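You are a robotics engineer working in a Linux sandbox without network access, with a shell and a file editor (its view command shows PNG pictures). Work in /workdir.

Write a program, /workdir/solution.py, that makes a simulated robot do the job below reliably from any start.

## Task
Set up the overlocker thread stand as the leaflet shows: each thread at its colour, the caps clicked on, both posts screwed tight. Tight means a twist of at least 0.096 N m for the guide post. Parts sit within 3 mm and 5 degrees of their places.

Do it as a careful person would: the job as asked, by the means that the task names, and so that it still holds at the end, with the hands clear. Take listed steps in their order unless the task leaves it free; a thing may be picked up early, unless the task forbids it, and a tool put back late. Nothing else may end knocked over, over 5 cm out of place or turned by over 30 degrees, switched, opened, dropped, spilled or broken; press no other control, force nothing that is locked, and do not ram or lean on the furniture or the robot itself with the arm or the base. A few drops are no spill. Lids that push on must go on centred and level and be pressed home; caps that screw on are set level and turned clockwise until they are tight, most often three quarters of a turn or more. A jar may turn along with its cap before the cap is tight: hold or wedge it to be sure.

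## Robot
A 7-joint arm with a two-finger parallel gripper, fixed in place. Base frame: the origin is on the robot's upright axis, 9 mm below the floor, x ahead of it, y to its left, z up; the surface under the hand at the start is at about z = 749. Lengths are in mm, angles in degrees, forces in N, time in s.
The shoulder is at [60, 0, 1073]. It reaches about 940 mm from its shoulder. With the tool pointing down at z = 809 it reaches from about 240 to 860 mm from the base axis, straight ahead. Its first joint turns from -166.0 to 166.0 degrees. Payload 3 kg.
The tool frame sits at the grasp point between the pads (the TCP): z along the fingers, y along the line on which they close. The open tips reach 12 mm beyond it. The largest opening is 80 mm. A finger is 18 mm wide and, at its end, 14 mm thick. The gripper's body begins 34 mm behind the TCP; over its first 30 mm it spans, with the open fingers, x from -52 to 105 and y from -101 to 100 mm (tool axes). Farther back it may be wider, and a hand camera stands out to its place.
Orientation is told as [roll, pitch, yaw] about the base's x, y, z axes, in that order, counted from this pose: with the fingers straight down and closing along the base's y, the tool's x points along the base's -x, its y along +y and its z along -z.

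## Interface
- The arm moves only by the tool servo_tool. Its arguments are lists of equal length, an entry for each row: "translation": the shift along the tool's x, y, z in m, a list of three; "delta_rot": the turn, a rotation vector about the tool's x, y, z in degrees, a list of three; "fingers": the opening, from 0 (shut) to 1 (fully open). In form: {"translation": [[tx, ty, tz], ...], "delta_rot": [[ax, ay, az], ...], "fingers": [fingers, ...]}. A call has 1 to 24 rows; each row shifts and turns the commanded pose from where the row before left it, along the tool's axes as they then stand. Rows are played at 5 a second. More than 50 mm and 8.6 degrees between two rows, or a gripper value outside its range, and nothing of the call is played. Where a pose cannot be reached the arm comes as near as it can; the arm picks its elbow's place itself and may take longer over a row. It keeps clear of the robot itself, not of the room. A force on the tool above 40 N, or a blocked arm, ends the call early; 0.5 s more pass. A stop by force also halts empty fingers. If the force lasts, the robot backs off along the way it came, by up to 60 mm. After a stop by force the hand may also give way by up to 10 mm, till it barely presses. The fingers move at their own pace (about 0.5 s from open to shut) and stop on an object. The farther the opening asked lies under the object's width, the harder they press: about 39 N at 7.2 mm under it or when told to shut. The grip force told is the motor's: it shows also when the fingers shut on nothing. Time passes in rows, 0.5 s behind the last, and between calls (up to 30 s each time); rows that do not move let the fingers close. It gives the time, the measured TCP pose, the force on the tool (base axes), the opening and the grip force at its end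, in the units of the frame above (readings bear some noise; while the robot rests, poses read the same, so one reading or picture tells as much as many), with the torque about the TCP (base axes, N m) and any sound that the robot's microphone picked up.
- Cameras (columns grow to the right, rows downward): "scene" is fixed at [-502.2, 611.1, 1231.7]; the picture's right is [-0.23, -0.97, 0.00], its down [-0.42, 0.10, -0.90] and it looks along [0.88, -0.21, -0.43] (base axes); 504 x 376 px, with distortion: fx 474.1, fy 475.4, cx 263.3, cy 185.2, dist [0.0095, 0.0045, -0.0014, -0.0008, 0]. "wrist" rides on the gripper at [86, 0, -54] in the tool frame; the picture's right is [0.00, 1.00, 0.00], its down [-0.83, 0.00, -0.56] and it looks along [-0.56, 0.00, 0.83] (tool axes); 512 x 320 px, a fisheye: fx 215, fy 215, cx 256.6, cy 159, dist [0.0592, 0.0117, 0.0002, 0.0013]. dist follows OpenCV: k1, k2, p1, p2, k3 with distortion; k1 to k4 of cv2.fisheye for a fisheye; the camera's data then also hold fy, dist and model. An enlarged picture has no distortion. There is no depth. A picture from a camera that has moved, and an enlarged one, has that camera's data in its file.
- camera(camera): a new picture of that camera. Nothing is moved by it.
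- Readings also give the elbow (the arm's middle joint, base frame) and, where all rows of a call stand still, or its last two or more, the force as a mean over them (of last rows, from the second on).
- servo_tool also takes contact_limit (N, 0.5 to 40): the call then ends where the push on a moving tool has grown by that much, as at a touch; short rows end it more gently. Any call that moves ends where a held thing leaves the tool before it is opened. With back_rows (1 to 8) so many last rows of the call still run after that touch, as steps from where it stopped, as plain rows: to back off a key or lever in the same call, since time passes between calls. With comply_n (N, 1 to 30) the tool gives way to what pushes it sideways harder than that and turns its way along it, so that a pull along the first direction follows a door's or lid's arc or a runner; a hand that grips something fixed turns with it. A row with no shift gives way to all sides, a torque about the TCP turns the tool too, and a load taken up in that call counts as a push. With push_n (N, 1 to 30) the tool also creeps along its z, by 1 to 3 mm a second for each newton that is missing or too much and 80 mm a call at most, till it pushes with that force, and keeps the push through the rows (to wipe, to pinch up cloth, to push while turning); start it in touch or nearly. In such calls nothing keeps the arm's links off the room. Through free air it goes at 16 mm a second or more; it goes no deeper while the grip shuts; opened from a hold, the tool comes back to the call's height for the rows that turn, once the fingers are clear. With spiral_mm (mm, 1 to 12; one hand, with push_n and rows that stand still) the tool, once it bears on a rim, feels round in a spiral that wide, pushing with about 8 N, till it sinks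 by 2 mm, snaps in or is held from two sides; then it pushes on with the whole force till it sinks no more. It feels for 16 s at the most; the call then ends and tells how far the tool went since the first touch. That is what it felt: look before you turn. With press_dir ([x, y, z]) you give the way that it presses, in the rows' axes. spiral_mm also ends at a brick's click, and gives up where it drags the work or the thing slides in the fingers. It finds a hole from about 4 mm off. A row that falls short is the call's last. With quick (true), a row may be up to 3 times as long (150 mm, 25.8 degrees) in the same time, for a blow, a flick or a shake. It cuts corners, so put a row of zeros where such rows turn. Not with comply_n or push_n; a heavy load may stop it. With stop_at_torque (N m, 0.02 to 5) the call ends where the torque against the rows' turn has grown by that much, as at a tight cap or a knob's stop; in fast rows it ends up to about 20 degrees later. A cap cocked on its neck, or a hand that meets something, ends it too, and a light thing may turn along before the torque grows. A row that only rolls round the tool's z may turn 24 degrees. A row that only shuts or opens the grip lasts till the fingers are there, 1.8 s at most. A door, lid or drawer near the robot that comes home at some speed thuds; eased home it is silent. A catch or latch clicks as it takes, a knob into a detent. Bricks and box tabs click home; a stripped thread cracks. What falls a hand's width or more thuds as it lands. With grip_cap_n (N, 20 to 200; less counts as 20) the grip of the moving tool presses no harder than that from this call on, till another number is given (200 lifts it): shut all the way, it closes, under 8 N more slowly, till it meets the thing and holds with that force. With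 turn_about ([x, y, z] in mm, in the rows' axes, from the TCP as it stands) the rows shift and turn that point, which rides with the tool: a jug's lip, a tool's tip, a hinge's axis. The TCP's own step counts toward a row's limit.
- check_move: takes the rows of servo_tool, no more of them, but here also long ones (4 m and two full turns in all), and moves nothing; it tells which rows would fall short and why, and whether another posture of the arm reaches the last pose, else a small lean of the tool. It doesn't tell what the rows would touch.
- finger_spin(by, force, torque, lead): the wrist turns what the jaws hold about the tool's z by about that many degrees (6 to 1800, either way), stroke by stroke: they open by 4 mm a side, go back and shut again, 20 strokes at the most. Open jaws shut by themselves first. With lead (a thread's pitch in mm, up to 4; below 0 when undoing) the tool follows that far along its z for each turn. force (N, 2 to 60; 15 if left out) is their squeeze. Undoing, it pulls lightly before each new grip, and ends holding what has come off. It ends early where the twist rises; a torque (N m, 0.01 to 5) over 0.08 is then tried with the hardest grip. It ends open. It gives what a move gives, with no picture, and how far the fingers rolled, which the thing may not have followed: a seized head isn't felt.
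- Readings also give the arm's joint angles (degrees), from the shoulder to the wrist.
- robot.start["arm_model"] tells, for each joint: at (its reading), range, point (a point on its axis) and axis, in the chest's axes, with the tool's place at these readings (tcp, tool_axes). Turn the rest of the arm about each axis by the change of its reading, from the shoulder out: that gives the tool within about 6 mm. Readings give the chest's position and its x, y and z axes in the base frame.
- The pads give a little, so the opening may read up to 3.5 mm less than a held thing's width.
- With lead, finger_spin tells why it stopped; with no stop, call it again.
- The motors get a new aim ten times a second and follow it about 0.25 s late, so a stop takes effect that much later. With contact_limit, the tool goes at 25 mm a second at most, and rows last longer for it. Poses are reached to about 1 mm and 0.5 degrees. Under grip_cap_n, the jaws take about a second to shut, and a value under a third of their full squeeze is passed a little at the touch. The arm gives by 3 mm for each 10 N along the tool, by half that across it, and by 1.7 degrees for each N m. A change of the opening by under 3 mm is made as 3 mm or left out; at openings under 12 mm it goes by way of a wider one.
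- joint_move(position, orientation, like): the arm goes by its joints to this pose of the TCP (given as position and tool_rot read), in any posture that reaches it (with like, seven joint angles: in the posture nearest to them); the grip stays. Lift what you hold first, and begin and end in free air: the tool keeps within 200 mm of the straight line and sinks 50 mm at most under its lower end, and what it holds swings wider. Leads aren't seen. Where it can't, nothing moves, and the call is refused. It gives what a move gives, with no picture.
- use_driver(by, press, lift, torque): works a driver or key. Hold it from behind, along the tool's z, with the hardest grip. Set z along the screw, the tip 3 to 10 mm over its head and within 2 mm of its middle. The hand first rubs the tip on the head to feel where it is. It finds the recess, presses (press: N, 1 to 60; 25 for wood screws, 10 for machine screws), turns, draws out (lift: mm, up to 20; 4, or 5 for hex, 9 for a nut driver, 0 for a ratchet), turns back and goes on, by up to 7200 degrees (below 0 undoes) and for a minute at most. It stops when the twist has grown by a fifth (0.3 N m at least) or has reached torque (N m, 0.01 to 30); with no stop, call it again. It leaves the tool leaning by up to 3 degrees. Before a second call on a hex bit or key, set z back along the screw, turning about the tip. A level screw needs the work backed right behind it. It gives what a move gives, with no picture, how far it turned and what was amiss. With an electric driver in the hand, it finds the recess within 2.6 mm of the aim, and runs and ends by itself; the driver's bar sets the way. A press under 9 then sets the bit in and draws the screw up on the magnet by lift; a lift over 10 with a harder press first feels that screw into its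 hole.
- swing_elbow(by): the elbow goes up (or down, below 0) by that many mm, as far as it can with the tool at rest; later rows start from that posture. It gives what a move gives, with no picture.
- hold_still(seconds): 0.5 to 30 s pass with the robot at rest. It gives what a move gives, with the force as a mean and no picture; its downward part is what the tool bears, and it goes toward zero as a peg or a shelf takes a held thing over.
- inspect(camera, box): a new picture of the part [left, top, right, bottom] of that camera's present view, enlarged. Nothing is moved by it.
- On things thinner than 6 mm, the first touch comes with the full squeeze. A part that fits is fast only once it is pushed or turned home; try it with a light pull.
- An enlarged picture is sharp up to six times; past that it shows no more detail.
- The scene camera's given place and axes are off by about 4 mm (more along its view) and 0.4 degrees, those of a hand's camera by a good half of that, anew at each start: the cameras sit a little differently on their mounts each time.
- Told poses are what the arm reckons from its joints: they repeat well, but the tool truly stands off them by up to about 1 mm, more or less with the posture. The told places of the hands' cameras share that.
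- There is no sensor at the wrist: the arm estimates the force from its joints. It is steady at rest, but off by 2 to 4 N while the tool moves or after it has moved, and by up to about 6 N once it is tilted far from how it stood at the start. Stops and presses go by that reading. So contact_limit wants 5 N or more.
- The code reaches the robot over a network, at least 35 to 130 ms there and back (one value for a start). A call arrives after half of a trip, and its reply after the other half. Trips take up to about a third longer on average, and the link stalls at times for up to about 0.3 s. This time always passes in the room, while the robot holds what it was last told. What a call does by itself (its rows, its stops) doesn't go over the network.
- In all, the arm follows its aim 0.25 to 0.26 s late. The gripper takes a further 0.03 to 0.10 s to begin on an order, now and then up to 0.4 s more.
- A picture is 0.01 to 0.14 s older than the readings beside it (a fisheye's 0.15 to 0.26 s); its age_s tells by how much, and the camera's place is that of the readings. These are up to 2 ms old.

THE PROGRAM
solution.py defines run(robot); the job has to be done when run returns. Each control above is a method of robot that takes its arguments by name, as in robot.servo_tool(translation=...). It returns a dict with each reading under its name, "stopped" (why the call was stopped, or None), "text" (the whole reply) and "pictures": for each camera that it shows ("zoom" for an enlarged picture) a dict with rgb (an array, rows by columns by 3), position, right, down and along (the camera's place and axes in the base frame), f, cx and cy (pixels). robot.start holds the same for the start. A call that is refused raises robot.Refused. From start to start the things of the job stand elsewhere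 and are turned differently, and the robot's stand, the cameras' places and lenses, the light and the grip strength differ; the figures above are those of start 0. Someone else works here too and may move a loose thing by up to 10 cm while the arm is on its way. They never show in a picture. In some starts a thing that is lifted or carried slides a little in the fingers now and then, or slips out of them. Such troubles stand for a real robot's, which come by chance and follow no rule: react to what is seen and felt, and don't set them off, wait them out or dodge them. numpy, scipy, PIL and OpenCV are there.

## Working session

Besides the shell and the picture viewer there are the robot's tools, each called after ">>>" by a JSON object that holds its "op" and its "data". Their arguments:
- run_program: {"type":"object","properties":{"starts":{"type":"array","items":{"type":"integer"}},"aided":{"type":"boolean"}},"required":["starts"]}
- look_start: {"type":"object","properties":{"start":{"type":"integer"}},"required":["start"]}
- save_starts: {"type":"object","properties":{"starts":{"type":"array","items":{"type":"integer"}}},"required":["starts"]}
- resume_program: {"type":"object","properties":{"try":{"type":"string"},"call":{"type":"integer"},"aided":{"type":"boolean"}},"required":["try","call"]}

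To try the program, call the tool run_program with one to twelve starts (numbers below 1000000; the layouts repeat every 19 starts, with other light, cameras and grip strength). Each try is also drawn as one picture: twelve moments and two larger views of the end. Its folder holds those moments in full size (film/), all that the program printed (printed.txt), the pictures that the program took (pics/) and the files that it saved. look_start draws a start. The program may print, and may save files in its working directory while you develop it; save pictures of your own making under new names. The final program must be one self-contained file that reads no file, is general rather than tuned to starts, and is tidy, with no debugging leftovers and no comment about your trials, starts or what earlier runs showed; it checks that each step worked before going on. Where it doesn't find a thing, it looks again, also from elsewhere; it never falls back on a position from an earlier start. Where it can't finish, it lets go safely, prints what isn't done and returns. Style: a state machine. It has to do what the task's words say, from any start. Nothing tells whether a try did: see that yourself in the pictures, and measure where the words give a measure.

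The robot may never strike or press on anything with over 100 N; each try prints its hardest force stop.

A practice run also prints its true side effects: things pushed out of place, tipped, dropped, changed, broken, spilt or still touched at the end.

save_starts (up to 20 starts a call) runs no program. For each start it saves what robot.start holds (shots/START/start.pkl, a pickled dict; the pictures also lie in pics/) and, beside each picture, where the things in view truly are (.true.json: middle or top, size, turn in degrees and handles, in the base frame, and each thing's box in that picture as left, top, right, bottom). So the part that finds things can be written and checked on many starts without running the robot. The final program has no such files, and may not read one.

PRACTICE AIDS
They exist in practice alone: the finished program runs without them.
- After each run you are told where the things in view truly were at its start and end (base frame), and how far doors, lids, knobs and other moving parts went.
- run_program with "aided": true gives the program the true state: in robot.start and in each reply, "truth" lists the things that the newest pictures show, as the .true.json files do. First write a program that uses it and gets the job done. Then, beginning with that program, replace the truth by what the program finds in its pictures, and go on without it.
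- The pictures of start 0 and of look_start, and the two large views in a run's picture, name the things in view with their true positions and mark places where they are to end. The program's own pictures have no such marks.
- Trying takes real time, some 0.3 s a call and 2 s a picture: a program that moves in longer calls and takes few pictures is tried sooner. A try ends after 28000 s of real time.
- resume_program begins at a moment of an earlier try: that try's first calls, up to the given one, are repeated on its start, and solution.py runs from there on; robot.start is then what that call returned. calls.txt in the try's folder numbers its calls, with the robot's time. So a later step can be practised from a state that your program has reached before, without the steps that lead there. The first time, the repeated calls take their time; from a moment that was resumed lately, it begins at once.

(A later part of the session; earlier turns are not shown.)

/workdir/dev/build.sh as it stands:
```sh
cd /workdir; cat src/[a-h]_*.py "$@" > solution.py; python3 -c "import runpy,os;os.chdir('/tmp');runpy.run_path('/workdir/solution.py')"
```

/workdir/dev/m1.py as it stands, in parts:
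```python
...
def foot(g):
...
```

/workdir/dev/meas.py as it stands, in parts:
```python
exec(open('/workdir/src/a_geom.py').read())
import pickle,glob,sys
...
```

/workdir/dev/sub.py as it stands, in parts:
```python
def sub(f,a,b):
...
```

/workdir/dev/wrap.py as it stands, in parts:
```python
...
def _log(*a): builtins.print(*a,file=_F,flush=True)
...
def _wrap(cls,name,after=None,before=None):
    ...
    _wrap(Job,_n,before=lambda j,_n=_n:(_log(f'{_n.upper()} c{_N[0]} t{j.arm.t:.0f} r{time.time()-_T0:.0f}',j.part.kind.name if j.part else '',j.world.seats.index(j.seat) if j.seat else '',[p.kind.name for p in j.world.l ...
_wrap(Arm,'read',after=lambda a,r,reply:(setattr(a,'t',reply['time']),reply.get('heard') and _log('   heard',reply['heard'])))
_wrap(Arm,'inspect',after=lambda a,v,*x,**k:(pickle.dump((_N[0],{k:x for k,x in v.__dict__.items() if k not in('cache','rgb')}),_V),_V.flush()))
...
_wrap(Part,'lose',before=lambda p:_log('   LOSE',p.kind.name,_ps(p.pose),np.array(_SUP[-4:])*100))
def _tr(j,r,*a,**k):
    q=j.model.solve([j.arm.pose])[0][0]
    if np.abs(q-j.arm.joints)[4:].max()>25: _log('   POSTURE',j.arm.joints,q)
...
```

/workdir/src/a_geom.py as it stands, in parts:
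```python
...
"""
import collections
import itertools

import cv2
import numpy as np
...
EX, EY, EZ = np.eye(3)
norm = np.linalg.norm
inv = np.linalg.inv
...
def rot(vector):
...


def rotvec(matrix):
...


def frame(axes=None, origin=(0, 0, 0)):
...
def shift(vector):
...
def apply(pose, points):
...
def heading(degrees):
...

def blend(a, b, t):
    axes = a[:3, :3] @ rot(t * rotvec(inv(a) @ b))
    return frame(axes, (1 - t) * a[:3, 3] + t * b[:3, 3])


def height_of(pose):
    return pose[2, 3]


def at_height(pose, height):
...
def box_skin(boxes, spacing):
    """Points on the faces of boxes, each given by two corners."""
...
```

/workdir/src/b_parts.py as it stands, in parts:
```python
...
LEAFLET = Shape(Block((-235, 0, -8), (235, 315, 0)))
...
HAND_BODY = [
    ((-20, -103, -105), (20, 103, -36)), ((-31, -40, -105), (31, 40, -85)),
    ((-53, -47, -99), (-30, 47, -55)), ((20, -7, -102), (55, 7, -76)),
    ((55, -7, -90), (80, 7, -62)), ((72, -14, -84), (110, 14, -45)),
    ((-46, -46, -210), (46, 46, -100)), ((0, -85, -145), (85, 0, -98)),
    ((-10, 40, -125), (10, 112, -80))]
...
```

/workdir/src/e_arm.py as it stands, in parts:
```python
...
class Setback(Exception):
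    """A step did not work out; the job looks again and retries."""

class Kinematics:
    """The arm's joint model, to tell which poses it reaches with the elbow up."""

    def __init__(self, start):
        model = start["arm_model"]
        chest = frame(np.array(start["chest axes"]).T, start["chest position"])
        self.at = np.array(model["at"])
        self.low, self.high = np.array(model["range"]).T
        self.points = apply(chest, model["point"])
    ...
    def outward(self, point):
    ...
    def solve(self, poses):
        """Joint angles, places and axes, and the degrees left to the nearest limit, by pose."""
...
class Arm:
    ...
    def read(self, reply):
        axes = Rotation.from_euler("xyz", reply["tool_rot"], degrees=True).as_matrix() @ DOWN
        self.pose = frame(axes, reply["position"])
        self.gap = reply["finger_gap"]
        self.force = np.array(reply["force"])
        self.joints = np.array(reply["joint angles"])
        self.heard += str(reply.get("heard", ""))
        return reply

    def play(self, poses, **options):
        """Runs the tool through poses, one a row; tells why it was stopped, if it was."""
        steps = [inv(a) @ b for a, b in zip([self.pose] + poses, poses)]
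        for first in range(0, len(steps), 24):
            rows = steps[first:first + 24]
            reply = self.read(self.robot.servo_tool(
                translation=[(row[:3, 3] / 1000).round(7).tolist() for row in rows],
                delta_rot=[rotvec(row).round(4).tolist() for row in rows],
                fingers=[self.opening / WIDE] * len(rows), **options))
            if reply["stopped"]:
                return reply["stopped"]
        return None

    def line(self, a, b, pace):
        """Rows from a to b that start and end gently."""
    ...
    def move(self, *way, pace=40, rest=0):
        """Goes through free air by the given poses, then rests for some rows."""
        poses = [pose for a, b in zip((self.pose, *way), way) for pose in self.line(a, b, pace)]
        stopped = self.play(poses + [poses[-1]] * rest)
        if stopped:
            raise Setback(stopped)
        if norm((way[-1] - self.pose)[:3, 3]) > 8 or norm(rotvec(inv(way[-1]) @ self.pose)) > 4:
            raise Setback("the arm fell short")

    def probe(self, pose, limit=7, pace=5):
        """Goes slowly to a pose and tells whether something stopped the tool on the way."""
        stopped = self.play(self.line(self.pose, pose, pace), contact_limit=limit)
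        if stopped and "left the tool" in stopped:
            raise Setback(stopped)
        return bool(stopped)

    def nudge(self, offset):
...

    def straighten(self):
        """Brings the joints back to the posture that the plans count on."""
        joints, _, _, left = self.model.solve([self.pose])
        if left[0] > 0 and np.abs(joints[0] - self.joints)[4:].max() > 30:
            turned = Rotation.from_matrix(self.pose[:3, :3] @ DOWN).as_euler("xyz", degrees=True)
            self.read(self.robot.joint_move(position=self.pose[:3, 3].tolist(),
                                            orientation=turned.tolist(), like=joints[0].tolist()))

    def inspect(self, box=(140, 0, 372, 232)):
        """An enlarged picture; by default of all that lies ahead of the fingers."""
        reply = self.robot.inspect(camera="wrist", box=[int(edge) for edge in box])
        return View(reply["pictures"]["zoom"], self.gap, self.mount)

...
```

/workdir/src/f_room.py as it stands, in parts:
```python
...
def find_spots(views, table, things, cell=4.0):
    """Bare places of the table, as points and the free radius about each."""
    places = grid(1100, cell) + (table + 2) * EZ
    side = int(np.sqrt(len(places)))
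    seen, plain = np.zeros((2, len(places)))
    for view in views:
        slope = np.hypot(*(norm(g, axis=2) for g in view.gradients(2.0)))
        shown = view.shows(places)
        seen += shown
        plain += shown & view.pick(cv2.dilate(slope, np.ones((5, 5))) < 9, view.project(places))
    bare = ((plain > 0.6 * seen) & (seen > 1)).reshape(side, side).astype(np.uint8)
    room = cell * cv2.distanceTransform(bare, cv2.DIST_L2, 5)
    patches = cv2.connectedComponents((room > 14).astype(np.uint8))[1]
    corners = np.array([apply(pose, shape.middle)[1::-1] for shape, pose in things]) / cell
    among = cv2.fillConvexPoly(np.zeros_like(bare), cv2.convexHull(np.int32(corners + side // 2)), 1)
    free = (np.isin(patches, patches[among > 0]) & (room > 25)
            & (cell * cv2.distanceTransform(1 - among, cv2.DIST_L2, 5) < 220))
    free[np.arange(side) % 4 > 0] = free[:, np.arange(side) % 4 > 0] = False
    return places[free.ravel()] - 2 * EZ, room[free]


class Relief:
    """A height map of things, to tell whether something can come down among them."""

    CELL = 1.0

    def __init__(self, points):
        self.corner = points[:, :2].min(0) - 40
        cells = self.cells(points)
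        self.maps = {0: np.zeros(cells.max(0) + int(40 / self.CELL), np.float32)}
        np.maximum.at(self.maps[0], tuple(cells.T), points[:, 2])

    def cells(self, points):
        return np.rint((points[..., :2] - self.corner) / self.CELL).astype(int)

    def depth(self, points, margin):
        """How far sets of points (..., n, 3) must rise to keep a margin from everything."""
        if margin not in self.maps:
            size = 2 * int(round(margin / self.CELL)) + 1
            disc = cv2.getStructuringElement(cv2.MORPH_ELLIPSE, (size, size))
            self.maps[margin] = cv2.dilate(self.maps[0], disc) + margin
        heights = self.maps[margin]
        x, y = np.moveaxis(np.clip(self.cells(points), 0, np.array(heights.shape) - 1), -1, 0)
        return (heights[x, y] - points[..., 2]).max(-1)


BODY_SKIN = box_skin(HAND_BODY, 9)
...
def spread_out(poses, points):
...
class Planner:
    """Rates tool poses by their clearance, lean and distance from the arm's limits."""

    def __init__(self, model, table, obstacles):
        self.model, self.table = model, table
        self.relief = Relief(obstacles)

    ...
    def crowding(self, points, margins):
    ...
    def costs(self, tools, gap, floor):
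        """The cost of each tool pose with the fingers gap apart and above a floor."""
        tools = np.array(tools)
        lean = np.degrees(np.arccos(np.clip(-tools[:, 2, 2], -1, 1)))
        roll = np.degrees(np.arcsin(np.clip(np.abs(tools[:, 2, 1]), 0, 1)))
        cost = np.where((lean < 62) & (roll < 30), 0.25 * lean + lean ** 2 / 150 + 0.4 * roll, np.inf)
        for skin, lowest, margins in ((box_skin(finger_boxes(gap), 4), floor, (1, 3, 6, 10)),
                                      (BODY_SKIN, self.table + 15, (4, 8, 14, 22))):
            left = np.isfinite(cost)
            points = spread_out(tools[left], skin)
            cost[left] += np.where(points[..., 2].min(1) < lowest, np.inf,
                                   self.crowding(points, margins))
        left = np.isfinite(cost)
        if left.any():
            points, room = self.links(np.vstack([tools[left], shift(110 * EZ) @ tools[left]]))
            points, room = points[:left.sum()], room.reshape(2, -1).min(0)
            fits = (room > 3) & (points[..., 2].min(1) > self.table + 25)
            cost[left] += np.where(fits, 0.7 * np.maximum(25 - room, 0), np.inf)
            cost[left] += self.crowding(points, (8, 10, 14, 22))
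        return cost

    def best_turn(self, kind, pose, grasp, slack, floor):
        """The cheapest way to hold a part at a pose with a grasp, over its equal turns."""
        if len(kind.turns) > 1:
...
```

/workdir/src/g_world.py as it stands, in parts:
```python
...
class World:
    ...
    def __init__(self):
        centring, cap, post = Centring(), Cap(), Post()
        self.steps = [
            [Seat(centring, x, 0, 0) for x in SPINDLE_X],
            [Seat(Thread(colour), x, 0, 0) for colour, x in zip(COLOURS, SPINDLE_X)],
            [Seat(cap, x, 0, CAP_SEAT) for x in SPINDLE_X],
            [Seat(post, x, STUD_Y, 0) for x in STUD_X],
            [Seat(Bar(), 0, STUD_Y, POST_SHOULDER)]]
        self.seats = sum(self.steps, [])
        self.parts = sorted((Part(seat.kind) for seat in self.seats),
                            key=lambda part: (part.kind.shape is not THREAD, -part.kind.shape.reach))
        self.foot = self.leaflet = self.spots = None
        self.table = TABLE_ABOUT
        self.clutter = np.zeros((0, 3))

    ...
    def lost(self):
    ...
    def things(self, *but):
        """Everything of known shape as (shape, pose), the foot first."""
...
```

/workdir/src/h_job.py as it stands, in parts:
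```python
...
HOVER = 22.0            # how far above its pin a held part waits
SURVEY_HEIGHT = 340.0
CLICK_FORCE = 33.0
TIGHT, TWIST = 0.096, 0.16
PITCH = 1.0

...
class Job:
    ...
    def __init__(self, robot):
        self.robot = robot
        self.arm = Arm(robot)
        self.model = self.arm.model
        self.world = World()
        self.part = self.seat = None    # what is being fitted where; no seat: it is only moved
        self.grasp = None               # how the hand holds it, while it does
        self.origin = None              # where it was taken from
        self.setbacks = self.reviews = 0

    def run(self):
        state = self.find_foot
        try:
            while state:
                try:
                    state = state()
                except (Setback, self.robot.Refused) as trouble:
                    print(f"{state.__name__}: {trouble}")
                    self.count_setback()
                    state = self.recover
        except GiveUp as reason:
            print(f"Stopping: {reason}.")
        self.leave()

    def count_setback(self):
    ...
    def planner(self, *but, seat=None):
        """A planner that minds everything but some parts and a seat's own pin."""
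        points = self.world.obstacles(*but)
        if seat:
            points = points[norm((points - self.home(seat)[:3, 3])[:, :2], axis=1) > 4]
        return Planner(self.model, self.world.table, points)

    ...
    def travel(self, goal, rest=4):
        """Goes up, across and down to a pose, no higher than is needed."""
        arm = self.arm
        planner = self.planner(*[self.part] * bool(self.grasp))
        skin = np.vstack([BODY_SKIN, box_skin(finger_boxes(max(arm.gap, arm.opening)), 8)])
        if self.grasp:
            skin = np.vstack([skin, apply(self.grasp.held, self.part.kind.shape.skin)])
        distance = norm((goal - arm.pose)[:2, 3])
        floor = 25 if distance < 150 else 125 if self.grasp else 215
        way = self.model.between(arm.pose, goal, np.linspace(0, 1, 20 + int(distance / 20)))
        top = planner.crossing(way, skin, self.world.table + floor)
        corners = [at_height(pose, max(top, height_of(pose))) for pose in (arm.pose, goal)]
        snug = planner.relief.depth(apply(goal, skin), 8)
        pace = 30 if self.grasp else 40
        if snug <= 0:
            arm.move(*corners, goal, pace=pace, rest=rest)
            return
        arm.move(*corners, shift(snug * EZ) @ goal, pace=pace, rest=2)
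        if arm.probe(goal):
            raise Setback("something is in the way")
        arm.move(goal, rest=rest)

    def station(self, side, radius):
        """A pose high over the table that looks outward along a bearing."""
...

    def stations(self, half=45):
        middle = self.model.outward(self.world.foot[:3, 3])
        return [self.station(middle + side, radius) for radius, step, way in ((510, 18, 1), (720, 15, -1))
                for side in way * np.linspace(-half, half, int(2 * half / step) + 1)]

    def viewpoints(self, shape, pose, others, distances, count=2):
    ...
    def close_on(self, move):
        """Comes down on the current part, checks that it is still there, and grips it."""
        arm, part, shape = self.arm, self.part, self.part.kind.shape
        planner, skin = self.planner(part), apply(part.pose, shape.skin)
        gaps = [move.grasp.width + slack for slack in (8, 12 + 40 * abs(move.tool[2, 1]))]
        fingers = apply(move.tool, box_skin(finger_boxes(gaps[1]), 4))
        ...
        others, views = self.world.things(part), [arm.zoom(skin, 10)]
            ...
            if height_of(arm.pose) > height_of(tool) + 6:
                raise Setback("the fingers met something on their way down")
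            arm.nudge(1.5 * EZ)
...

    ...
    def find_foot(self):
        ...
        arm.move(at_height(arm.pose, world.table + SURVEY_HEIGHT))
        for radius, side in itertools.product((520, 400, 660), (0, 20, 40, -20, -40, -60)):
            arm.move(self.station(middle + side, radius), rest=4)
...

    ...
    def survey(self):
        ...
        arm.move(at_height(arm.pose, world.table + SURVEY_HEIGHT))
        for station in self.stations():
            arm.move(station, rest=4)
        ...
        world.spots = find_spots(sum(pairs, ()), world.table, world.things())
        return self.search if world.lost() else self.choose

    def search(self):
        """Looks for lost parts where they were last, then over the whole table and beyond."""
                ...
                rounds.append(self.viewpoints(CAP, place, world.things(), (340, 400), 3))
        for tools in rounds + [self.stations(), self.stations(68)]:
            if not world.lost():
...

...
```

View /tmp/m.png

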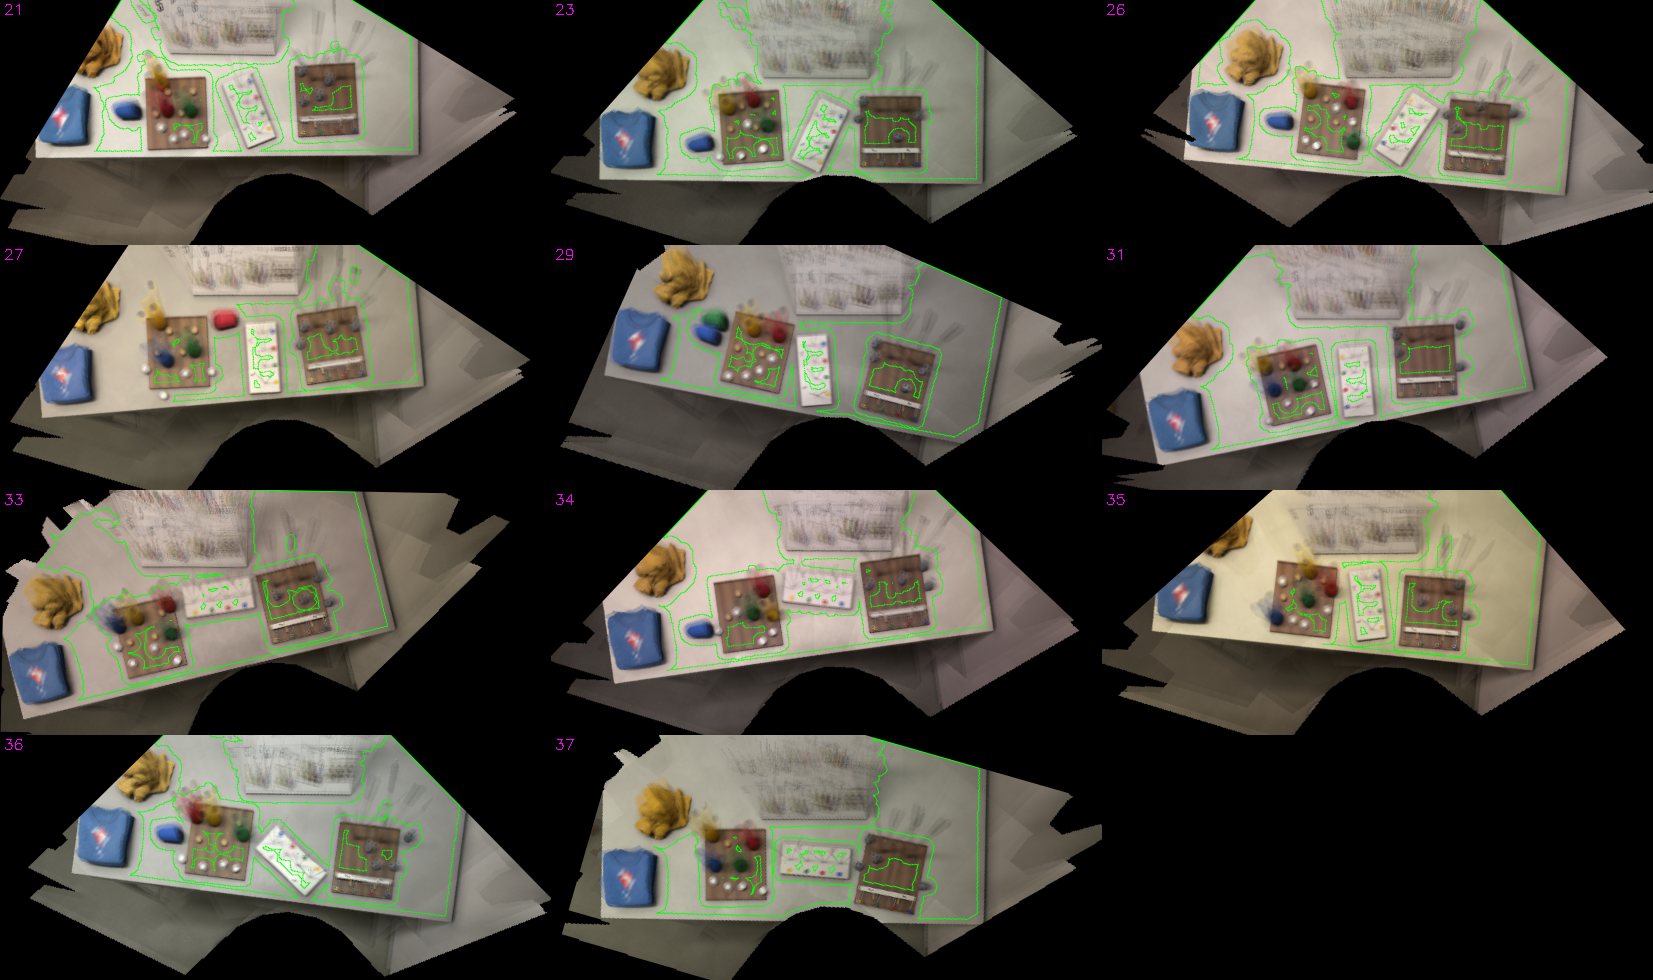

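```bash
cd /workdir && grep -n "blend\|LEVEL" src/*.py; python3 - <<'E'
exec(open('dev/sub.py').read())
sub('a_geom.py',"import itertools\n","import itertools\nimport re\n")
sub('a_geom.py','''def blend(a, b, t):
    axes = a[:3, :3] @ rot(t * rotvec(inv(a) @ b))
    return frame(axes, (1 - t) * a[:3, 3] + t * b[:3, 3])


''','')
sub('e_arm.py','''class Kinematics:''','''class Blocked(Setback):
    """The hand did not get where it was sent, so the next attempt should go another way."""


class Kinematics:''')
sub('e_arm.py','''        self.joints = np.array(reply["joint angles"])
''','''        self.elbow = np.array(reply["elbow"])
''')
sub('e_arm.py','''        poses = [pose for a, b in zip((self.pose, *way), way) for pose in self.line(a, b, pace)]
        stopped = self.play(poses + [poses[-1]] * rest)
        if stopped:
            raise Setback(stopped)
        if norm((way[-1] - self.pose)[:3, 3]) > 8 or norm(rotvec(inv(way[-1]) @ self.pose)) > 4:
            raise Setback("the arm fell short")
''','''        start = self.pose
        poses = [pose for a, b in zip((start, *way), way) for pose in self.line(a, b, pace)]
        stopped = self.play(poses + [poses[-1]] * rest)
        if stopped:
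            reached = np.argmin([apart(self.pose, pose) for pose in poses])
            self.play(self.line(self.pose, ([start] * 3 + poses)[reached], 15))
            raise Blocked(stopped)
        if apart(self.pose, way[-1]) > 12:
            raise Blocked("the arm fell short")
''')
sub('e_arm.py','''            if reply["stopped"]:
                return reply["stopped"]
        return None
''','''            if "left the tool" in (reply["stopped"] or ""):
                raise Setback(reply["stopped"])
            if reply["stopped"]:
                return reply["stopped"]
        return None
''')
sub('e_arm.py','''        stopped = self.play(self.line(self.pose, pose, pace), contact_limit=limit)
        if stopped and "left the tool" in stopped:
            raise Setback(stopped)
        return bool(stopped)
''','''        return bool(self.play(self.line(self.pose, pose, pace), contact_limit=limit))
''')
s=open('src/e_arm.py').read();a=s.index('    def straighten');b=s.index('    def inspect')
sub('e_arm.py',s[a:b],'''    def lift_elbow(self):
        """Brings the elbow back up, where the plans count on it, if it has sagged to a side."""
        if norm(self.model.solve([self.pose])[1][0, 3] - self.elbow) > 60:
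            with contextlib.suppress(self.robot.Refused):
                self.read(self.robot.swing_elbow(by=200))

''')
sub('a_geom.py',"import collections\n","import collections\nimport contextlib\n")
sub('a_geom.py','''def height_of(pose):''','''def apart(a, b):
    """How unlike two poses are, a degree counting as 2 mm."""
    return norm((b - a)[:3, 3]) + 2 * norm(rotvec(inv(a) @ b))


def height_of(pose):''')
sub('f_room.py','''    corners = np.array([apply(pose, shape.middle)[1::-1] for shape, pose in things]) / cell
''','''    corners = np.vstack([apply(pose, shape.skin if shape is LEAFLET else shape.middle)
                         for shape, pose in things])[:, 1::-1] / cell
''')
sub('f_room.py','''cv2.DIST_L2, 5) < 220))''','''cv2.DIST_L2, 5) < 280))''')
sub('f_room.py','''class Relief:''','''class Zone:
    """The convex patch of ground over which the hand may go; beyond it there may be walls."""

    WAYS = heading(np.arange(0, 360, 5))

    def __init__(self, *groups):
        """Each group is some points and a margin around them."""
        self.bounds = np.vstack([points @ self.WAYS.T + margin for points, margin in groups]).max(0)

    def holds(self, points):
        return (points @ self.WAYS.T < self.bounds).all((-1, -2))


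class Relief:''')
sub('f_room.py','''    def __init__(self, model, table, obstacles):
        self.model, self.table = model, table
''','''    def __init__(self, model, world, obstacles):
        self.model, self.table, self.zone, self.shunned = model, world.table, world.zone, world.shunned
''')
sub('f_room.py','''            fits = (room > 3) & (points[..., 2].min(1) > self.table + 25)
''','''            fits = ((room > 3) & (points[..., 2].min(1) > self.table + 25)
                    & self.zone.holds(points[:, ::3])
                    & self.zone.holds(spread_out(tools[left], box_skin(HAND_BODY, 300))))
''')
sub('f_room.py','''            cost[left] += self.crowding(points, (8, 10, 14, 22))
        return cost
''','''            cost[left] += self.crowding(points, (8, 10, 14, 22))
        for pose in self.shunned:
            cost += [30 * (apart(at_height(tool, height_of(pose)), pose) < 50) for tool in tools]
        return cost
''')
sub('g_world.py','''        self.foot = self.leaflet = self.spots = None
''','''        self.foot = self.leaflet = self.spots = self.zone = None
        self.shunned = []   # tool poses that the hand failed to get to
''')
sub('h_job.py','''        self.origin = None              # where it was taken from
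''','''        self.origin = None              # where it was taken from
        self.aim = self.arm.pose        # where the hand was last sent
''')
sub('h_job.py','''                    self.count_setback()
                    state = self.recover
''','''                    self.world.shunned += [self.aim] * isinstance(trouble, Blocked)
                    self.count_setback()
                    state = self.recover
''')
sub('h_job.py','Planner(self.model, self.world.table, points)','Planner(self.model, self.world, points)')
sub('h_job.py','''        arm = self.arm
        planner = self.planner(*[self.part] * bool(self.grasp))
        skin =''','''        arm, self.aim = self.arm, goal
        planner = self.planner(*[self.part] * bool(self.grasp))
        skin =''')
sub('h_job.py','''        if snug <= 0:
            arm.move(*corners, goal, pace=pace, rest=rest)
            return
        arm.move(*corners, shift(snug * EZ) @ goal, pace=pace, rest=2)
        if arm.probe(goal):
            raise Setback("something is in the way")
        arm.move(goal, rest=rest)
''','''        arm.move(*corners, pace=pace)
        arm.lift_elbow()
        if snug > 0:
            arm.move(shift(snug * EZ) @ goal, pace=pace, rest=2)
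            if arm.probe(goal):
                raise Blocked("something is in the way")
        arm.move(goal, pace=pace, rest=rest)
''')
sub('h_job.py','''    def stations(self, half=45):
        middle = self.model.outward(self.world.foot[:3, 3])
        return [self.station(middle + side, radius) for radius, step, way in ((510, 18, 1), (720, 15, -1))
                for side in way * np.linspace(-half, half, int(2 * half / step) + 1)]
''','''    def stations(self, rings):
        """Stations on arcs about the robot, each given by radius, half its sweep and a count."""
        middle, zone = self.model.outward(self.world.foot[:3, 3]), self.world.zone
        tools = [self.station(middle + side, radius)
                 for radius, half, count in rings for side in np.linspace(-half, half, count)]
        return [tool for tool in tools if not zone or zone.holds(apply(tool, BODY_SKIN))]
''')
sub('h_job.py','''SURVEY_HEIGHT = 340.0
''','''SURVEY_HEIGHT = 340.0
SURVEY = ((510, 45, 6), (720, -40, 7))
WIDER_SURVEY = ((420, 60, 6), (610, -68, 9), (770, 52, 8))
''')
sub('h_job.py','for station in self.stations():','for station in self.stations(SURVEY):')
sub('h_job.py','[self.stations(), self.stations(68)]','[self.stations(SURVEY), self.stations(WIDER_SURVEY)]')
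sub('h_job.py','itertools.product((520, 400, 660), (0, 20, 40, -20, -40, -60))','itertools.product((520, 400, 640), (0, -20, 20, -38, 38))')
sub('h_job.py','''        return self.search if world.lost() else self.choose

    def search''','''        parts = np.vstack([apply(pose, shape.skin[::9]) for shape, pose in world.things()
                           if shape is not LEAFLET])
        world.zone = Zone((self.model.shoulder, 330), (parts, 140), (world.spots[0], 40))
        return self.choose

    def search''')
sub('h_job.py','''raise Setback("the fingers met something on their way down")''','''raise Blocked("the fingers met something on their way down")''')
s=open('dev/wrap.py').read()
s=s.replace("setattr(a,'t',reply['time']),","setattr(a,'t',reply['time']),setattr(a,'joints',np.array(reply['joint angles'])),")
s=s.replace("def _tr(","_wrap(Arm,'lift_elbow',before=lambda a:_J.append((_N[0],a.joints,a.t,a.pose)),after=lambda a,r:_N[0]>_J[-1][0] and _log('   elbow',_J[-1][1][:3],a.joints[:3],f'{a.t-_J[-1][2]:.1f}s {apart(a.pose,_J[-1][3]):.1f}'))\ndef _tr(")
open('dev/wrap.py','w').write(s)
E
grep -h "^CALIBRATE" runs/014*/trace.txt; sh dev/build.sh dev/wrap.py
```

```text
src/a_geom.py:73:def blend(a, b, t):
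src/c_vision.py:191:LEVEL = (10, 10, 4, 0.01, 0.01, 15)
CALIBRATE c3 t4 r3   
CALIBRATE c3 t4 r3   
CALIBRATE c3 t5 r3   
```

>>> {"op": "run_program", "data": {"starts": [0,23,29,3]}}

```text
start 0: the program ran to its end; ended at 1364 s after 749 calls; force stops 0; side effects: none; picture: runs/015_start0/film.png
truly, at the start (base frame, mm): thread stand foot middle [347.0, 439.0, 814.0], turned 59.0 degrees; grey centring cone middle [590.0, 183.0, 773.0], turned -163.0 degrees; overlocker cone middle [147.0, 758.0, 802.0], turned -178.0 degrees; grey centring cone middle [604.0, 339.0, 770.0], turned -129.0 degrees; overlocker cone middle [230.0, 703.0, 802.0], turned 110.0 degrees; grey centring cone middle [694.0, 81.0, 773.0], turned -68.0 degrees; overlocker cone middle [271.0, 623.0, 802.0], turned -41.0 degrees; grey centring cone middle [536.0, 305.0, 767.0], turned 41.0 degrees; overlocker cone middle [136.0, 611.0, 802.0], turned 135.0 degrees; thread guide bar middle [565.0, 107.0, 768.0], turned -43.0 degrees; white spindle cap middle [25.0, 614.0, 764.0], turned 125.0 degrees; white spindle cap middle [72.0, 540.0, 764.0], turned 34.0 degrees; white spindle cap middle [110.0, 499.0, 764.0], turned -176.0 degrees; white spindle cap middle [215.0, 546.0, 764.0], turned -12.0 degrees; guide post middle [658.0, 277.0, 851.0], turned -43.0 degrees; guide post middle [731.0, 208.0, 851.0], turned -43.0 degrees
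truly, at the end (base frame, mm): thread stand foot middle [347.0, 439.0, 814.0], turned 59.0 degrees; overlocker cone middle [301.0, 352.0, 814.0], turned -126.0 degrees; overlocker cone middle [334.0, 408.0, 814.0], turned 57.0 degrees; overlocker cone middle [369.0, 464.0, 814.0], turned -62.0 degrees; overlocker cone middle [401.0, 521.0, 814.0], turned -33.0 degrees; thread guide bar middle [328.0, 450.0, 952.0], turned 59.0 degrees; white spindle cap middle [402.0, 522.0, 873.0], turned -163.0 degrees; white spindle cap middle [300.0, 352.0, 873.0], turned 12.0 degrees; white spindle cap middle [334.0, 408.0, 873.0], turned 76.0 degrees; white spindle cap middle [368.0, 465.0, 873.0], turned -112.0 degrees; guide post middle [341.0, 520.0, 863.0], turned -16.0 degrees; guide post middle [273.0, 406.0, 863.0], turned 29.0 degrees; parts board middle [169.0, 610.0, 758.0], turned -41.0 degrees; leaflet middle [585.0, 660.0, 881.0], turned -43.0 degrees
pick: the centring cone is not where it was
carry: stopped in row 6: the held thing left the tool; the commanded p
The thread stand is set up.

start 23: the program ran to its end; ended at 1330 s after 728 calls; force stops 2, the hardest at 40 N; side effects: none; picture: runs/015_start23/film.png
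truly, at the start (base frame, mm): thread stand foot middle [400.0, 393.0, 798.0], turned 17.0 degrees; grey centring cone middle [547.0, 324.0, 755.0], turned -54.0 degrees; overlocker cone middle [236.0, 729.0, 787.0], turned 139.0 degrees; grey centring cone middle [595.0, 154.0, 757.0], turned -172.0 degrees; overlocker cone middle [287.0, 572.0, 787.0], turned -175.0 degrees; grey centring cone middle [713.0, 151.0, 757.0], turned 21.0 degrees; overlocker cone middle [324.0, 676.0, 787.0], turned 134.0 degrees; grey centring cone middle [612.0, 350.0, 757.0], turned -64.0 degrees; overlocker cone middle [58.0, 717.0, 757.0], turned -128.0 degrees; thread guide bar middle [521.0, 124.0, 753.0], turned -48.0 degrees; white spindle cap middle [70.0, 629.0, 747.0], turned 149.0 degrees; white spindle cap middle [130.0, 567.0, 749.0], turned -133.0 degrees; white spindle cap middle [237.0, 630.0, 749.0], turned 49.0 degrees; white spindle cap middle [204.0, 520.0, 749.0], turned -122.0 degrees; guide post middle [628.0, 286.0, 835.0], turned -48.0 degrees; guide post middle [694.0, 211.0, 835.0], turned -48.0 degrees
truly, at the end (base frame, mm): thread stand foot middle [400.0, 394.0, 798.0], turned 17.0 degrees; overlocker cone middle [307.0, 362.0, 799.0], turned 165.0 degrees; overlocker cone middle [369.0, 380.0, 799.0], turned 29.0 degrees; overlocker cone middle [434.0, 399.0, 799.0], turned -152.0 degrees; overlocker cone middle [497.0, 418.0, 799.0], turned -92.0 degrees; thread guide bar middle [394.0, 415.0, 937.0], turned 17.0 degrees; white spindle cap middle [369.0, 379.0, 857.0], turned 164.0 degrees; white spindle cap middle [496.0, 417.0, 857.0], turned 154.0 degrees; white spindle cap middle [306.0, 360.0, 857.0], turned -37.0 degrees; white spindle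 cap middle [433.0, 398.0, 857.0], turned -170.0 degrees; guide post middle [450.0, 456.0, 848.0], turned 34.0 degrees; guide post middle [323.0, 419.0, 848.0], turned -97.0 degrees; leaflet middle [632.0, 621.0, 866.0], turned -49.0 degrees; parts board middle [598.0, 192.0, 744.0], turned -48.0 degrees
The thread stand is set up.

start 29: the program ran to its end; ended at 748 s after 469 calls; force stops 0; side effects: none; picture: runs/015_start29/film.png
truly, at the start (base frame, mm): thread stand foot middle [527.0, 288.0, 798.0], turned 28.0 degrees; grey centring cone middle [721.0, 104.0, 757.0], turned -67.0 degrees; overlocker cone middle [574.0, 568.0, 787.0], turned -79.0 degrees; grey centring cone middle [607.0, -72.0, 757.0], turned 74.0 degrees; overlocker cone middle [540.0, 720.0, 757.0], turned 22.0 degrees; grey centring cone middle [698.0, -110.0, 757.0], turned -7.0 degrees; overlocker cone middle [594.0, 470.0, 787.0], turned -79.0 degrees; grey centring cone middle [665.0, 90.0, 757.0], turned 22.0 degrees; overlocker cone middle [480.0, 724.0, 757.0], turned -173.0 degrees; thread guide bar middle [523.0, -48.0, 753.0], turned -81.0 degrees; white spindle cap middle [367.0, 586.0, 749.0], turned 110.0 degrees; white spindle cap middle [395.0, 526.0, 749.0], turned -100.0 degrees; white spindle cap middle [435.0, 486.0, 749.0], turned -87.0 degrees; white spindle cap middle [500.0, 458.0, 749.0], turned -137.0 degrees; guide post middle [699.0, 33.0, 835.0], turned -81.0 degrees; guide post middle [716.0, -66.0, 835.0], turned -81.0 degrees
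truly, at the end (base frame, mm): thread stand foot middle [527.0, 288.0, 798.0], turned 28.0 degrees; overlocker cone middle [444.0, 236.0, 799.0], turned -30.0 degrees; overlocker cone middle [540.0, 720.0, 757.0], turned 22.0 degrees; grey centring cone middle [617.0, 330.0, 769.0], turned 100.0 degrees; overlocker cone middle [558.0, 300.0, 799.0], turned -152.0 degrees; grey centring cone middle [500.0, 268.0, 769.0], turned 124.0 degrees; overlocker cone middle [480.0, 724.0, 757.0], turned -173.0 degrees; thread guide bar middle [523.0, -48.0, 753.0], turned -81.0 degrees; white spindle cap middle [609.0, -284.0, 743.0], turned -161.0 degrees; white spindle cap middle [565.0, -284.0, 743.0], turned 37.0 degrees; white spindle cap middle [580.0, -237.0, 743.0], turned 146.0 degrees; white spindle cap middle [500.0, 460.0, 749.0], turned -138.0 degrees; guide post middle [699.0, 32.0, 835.0], turned -81.0 degrees; guide post middle [716.0, -66.0, 835.0], turned -81.0 degrees; parts board middle [502.0, 528.0, 742.0], turned -79.0 degrees; yellow t-shirt middle [633.0, 895.0, 765.0], its own corners (two of the hem, then the upper outer ends) [[709.0, 918.0, 735.0], [640.0, 893.0, 734.0], [562.0, 980.0, 734.0], [704.0, 833.0, 734.0]], the middle of its top edge [546.0, 898.0, 738.0], 20% lying open
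pick: the cap is not where it was
Stopping: the hand cannot get at the green thread.
Not done: green thread, blue thread, cap, cap, cap, cap, guide post, g

start 3: the program ran to its end; ended at 1522 s after 835 calls; force stops 0; side effects: none; picture: runs/015_start3/film.png
truly, at the start (base frame, mm): thread stand foot middle [479.0, 330.0, 802.0], turned 53.0 degrees; grey centring cone middle [631.0, 255.0, 761.0], turned 115.0 degrees; overlocker cone middle [211.0, 783.0, 762.0], turned 32.0 degrees; grey centring cone middle [661.0, 181.0, 761.0], turned -108.0 degrees; overlocker cone middle [313.0, 529.0, 791.0], turned 28.0 degrees; grey centring cone middle [812.0, 105.0, 758.0], turned 20.0 degrees; overlocker cone middle [359.0, 643.0, 791.0], turned 33.0 degrees; grey centring cone middle [740.0, 224.0, 761.0], turned 88.0 degrees; overlocker cone middle [145.0, 716.0, 761.0], turned 48.0 degrees; thread guide bar middle [597.0, 67.0, 757.0], turned -42.0 degrees; white spindle cap middle [69.0, 590.0, 747.0], turned 26.0 degrees; white spindle cap middle [251.0, 605.0, 753.0], turned -96.0 degrees; white spindle cap middle [273.0, 448.0, 753.0], turned -65.0 degrees; white spindle cap middle [334.0, 459.0, 752.0], turned 121.0 degrees; guide post middle [684.0, 240.0, 839.0], turned -42.0 degrees; guide post middle [759.0, 174.0, 839.0], turned -42.0 degrees
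truly, at the end (base frame, mm): thread stand foot middle [479.0, 331.0, 802.0], turned 53.0 degrees; overlocker cone middle [423.0, 249.0, 803.0], turned 128.0 degrees; overlocker cone middle [464.0, 301.0, 803.0], turned 61.0 degrees; overlocker cone middle [503.0, 353.0, 803.0], turned 17.0 degrees; overlocker cone middle [544.0, 408.0, 803.0], turned 31.0 degrees; thread guide bar middle [463.0, 344.0, 941.0], turned 53.0 degrees; white spindle cap middle [503.0, 354.0, 861.0], turned 117.0 degrees; white spindle cap middle [543.0, 407.0, 861.0], turned 7.0 degrees; white spindle cap middle [423.0, 249.0, 861.0], turned -9.0 degrees; white spindle cap middle [463.0, 302.0, 861.0], turned -46.0 degrees; guide post middle [482.0, 411.0, 852.0], turned -159.0 degrees; guide post middle [403.0, 306.0, 852.0], turned 1.0 degrees; parts board middle [665.0, 143.0, 748.0], turned -42.0 degrees
pick: the red thread is not where it was
pick: the fingers met something on their way down
The thread stand is set up.
```

```bash
cd /workdir && grep -c POSTURE runs/015*/trace.txt; grep -h elbow runs/015_start23/trace.txt | head -8; grep -h -A3 "^PRESS" runs/015_start23/trace.txt | cut -c1-150; tail -62 runs/015_start23/trace.txt | cut -c1-190
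```

```text
runs/015_start0/trace.txt:0
runs/015_start23/trace.txt:2
runs/015_start29/trace.txt:3
runs/015_start3/trace.txt:2
   elbow [62.5 40.6 31.2] [66.8 39.1 26.2] 0.9s 0.8
   elbow [68.7 54.1 29.6] [87.2 49.4  4.5] 1.4s 0.3
   elbow [ 41.9  34.  -50.1] [ 15.4  23.9 -22.3] 1.4s 1.1
   elbow [ 36.9  34.4 -43.6] [ 21.7  28.5 -27.3] 1.2s 1.2
   elbow [ 41.2  38.8 -48. ] [ 10.1  26.8 -15. ] 1.6s 1.7
   elbow [117.8  28.3 -27.7] [108.7  26.4 -18.5] 1.1s 1.2
   elbow [107.7  32.3 -30. ] [100.3  30.2 -23.1] 1.1s 0.9
   elbow [ 91.2  20.  -44.7] [ 79.2  16.8 -32.5] 1.1s 0.7
PRESS c415 t657 r757 cap 8 
   probe True left [0.3 0.4 5.6] F [ 0.3 -0.6  1.6]
   heard snap
VERIFY c426 t673 r782 cap 8 
--
PRESS c469 t734 r846 cap 9 
   probe True left [-0.7 -0.3  5.9] F [-0.3 -1.   2.4]
   heard snap
VERIFY c482 t757 r878 cap 9 
--
PRESS c527 t820 r941 cap 10 
   probe True left [-0.   0.6  5.9] F [ 1.2 -0.8 -1. ]
   heard snap
VERIFY c537 t835 r962 cap 10 
--
PRESS c589 t902 r1042 cap 11 
   probe True left [0.1 0.  5.8] F [1.4 0.7 0.9]
   heard snap
VERIFY c601 t920 r1075 cap 11 
   probe False left [-0.6 -0.3  0.3] F [-0.4  1.3 -0.4]
   probe True left [-0.3  0.   6.6] F [-0.4  0.5  1. ]
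SCREW c634 t972 r1127 guide post 12 
   spin (1030.0, '') [324.5 418.1 915.8] [0.6 0.8 0.5]
   spin (389.0, 'the twist at the wrist rose to the torque asked for') [324.2 418.8 914.3] [ 0.3 -0.6 -0.3]
   spin (2.0, 'the twist at the wrist rose to the torque asked for') [324.1 418.9 914.4] [0.3 1.3 0.4]
VERIFY c638 t1088 r1343 guide post 12 
   foot s0.71 [-0.5  0.1  0.2] 0.03
   rise guide post s0.95 0.2 [-0.2 -0.4  0.2] t0.0
CHOOSE c646 t1097 r1352 guide post 12 
LOOK c646 t1097 r1353 guide post 13 
PICK c654 t1108 r1363 guide post 13 
   grasp [629.5 284.3 739.6] t0.1 cost 0 pitch 0 w 17.0 (array([-0.1, -0.1,  0. ]), np.float64(-29.91473627944751))
   probe False left [-0.4 -0.3 -0.4] F [0.9 0.4 0.8]
   gap 17.8 [ -0.9  -0.2 163.6]
CARRY c661 t1122 r1375 guide post 13 
   held s0.88 moved 0.5 [ -1.1   0.1 163.9] [  0.3   0.  -57.3] 17.8
   foot s0.79 [ 0.1 -0.8 -0.1] 0.01
INSERT c665 t1128 r1385 guide post 13 
   held s0.83 moved 0.5 [ -1.1  -0.4 163.7] [  0.3   0.1 -57.3] 17.8
   probe False left [-0.2 -0.2  0.3] F [ 2.  -0.4  1.5]
   probe True left [0.2 0.1 5.6] F [ 0.2 -1.4  1.1]
SCREW c670 t1135 r1398 guide post 13 
   spin (1030.0, '') [450.8 456.1 916.6] [0.8 1.4 1.3]
   spin (389.0, 'the twist at the wrist rose to the torque asked for') [451.  455.7 915.8] [ 0.7  0.8 -1. ]
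   spin (2.0, 'the twist at the wrist rose to the torque asked for') [451.1 455.6 915.9] [ 0.1 -0.3 -1.1]
VERIFY c674 t1251 r1620 guide post 13 
   elbow [11.5 25.5 39.6] [22.7 22.5 26.1] 1.2s 0.7
   foot s0.84 [ 0.2  0.4 -0.2] 0.04
   rise guide post s0.93 0.0 [-0.2 -0.   0. ] t0.1
CHOOSE c683 t1261 r1630 guide post 13 
LOOK c683 t1261 r1630 guide bar 14 
PICK c691 t1272 r1639 guide bar 14 
   grasp [540.5 138.8 747.7] t0.4 cost 0 pitch 0 w 18.0 (array([-0.3,  0.3,  0. ]), np.float64(-64.3735121299516))
   probe False left [-0.6  0.   0.2] F [0.6 0.4 1.4]
   gap 17.3 [-0.5  0.5  7.3]
CARRY c698 t1285 r1649 guide bar 14 
   held s0.78 moved 0.8 [-0.5 -0.3  7.1] [  0.2  -0.  -57.3] 17.3
   foot s0.61 [-0.2 -0.2  0. ] -0.01
INSERT c702 t1292 r1658 guide bar 14 
   held s0.77 moved 0.4 [-0.5 -0.3  7.4] [  0.1   0.  -57.3] 17.3
   probe False left [-0.5 -0.5 -0.1] F [0.  1.4 0.1]
   probe False left [0.4 0.2 1.9] F [ 0.7 -0.4  2.6]
VERIFY c710 t1302 r1672 guide bar 14 
   foot s0.76 [-0.   0.5 -0.1] 0.03
   rise guide bar s0.93 0.2 [0.5 0.3 0.2] t0.6
CHOOSE c718 t1311 r1680 guide bar 14 
REVIEW c718 t1311 r1680 guide bar 14 
   foot s0.82 [-0.  -0.1 -0.3] -0.05
   rise yellow thread s0.80 0.2 [0.5 1.4 0.2] t0.1
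   rise green thread s0.73 0.8 [-0.4  1.   0.8] t0.0
   rise red thread s0.77 0.6 [1.2 0.4 0.6] t0.4
   rise blue thread s0.77 1.3 [0.9 0.7 1.3] t0.5
   rise cap s0.78 0.1 [-0.2  0.1  0.1] t0.3
   rise cap s0.86 -0.2 [-0.1 -0.1 -0.2] t0.8
   rise cap s0.82 0.2 [-0.  -0.2  0.2] t0.4
   rise cap s0.71 0.1 [ 0.2 -0.2  0.1] t0.4
   rise guide post s0.80 0.5 [-0.2  0.4  0.5] t0.1
   rise guide post s0.85 0.5 [-0.5  0.6  0.5] t0.3
   rise guide bar s0.83 0.4 [0.3 0.2 0.4] t0.5
LEAVE c727 t1328 r1693 guide bar 14 
!! The thread stand is set up.
```

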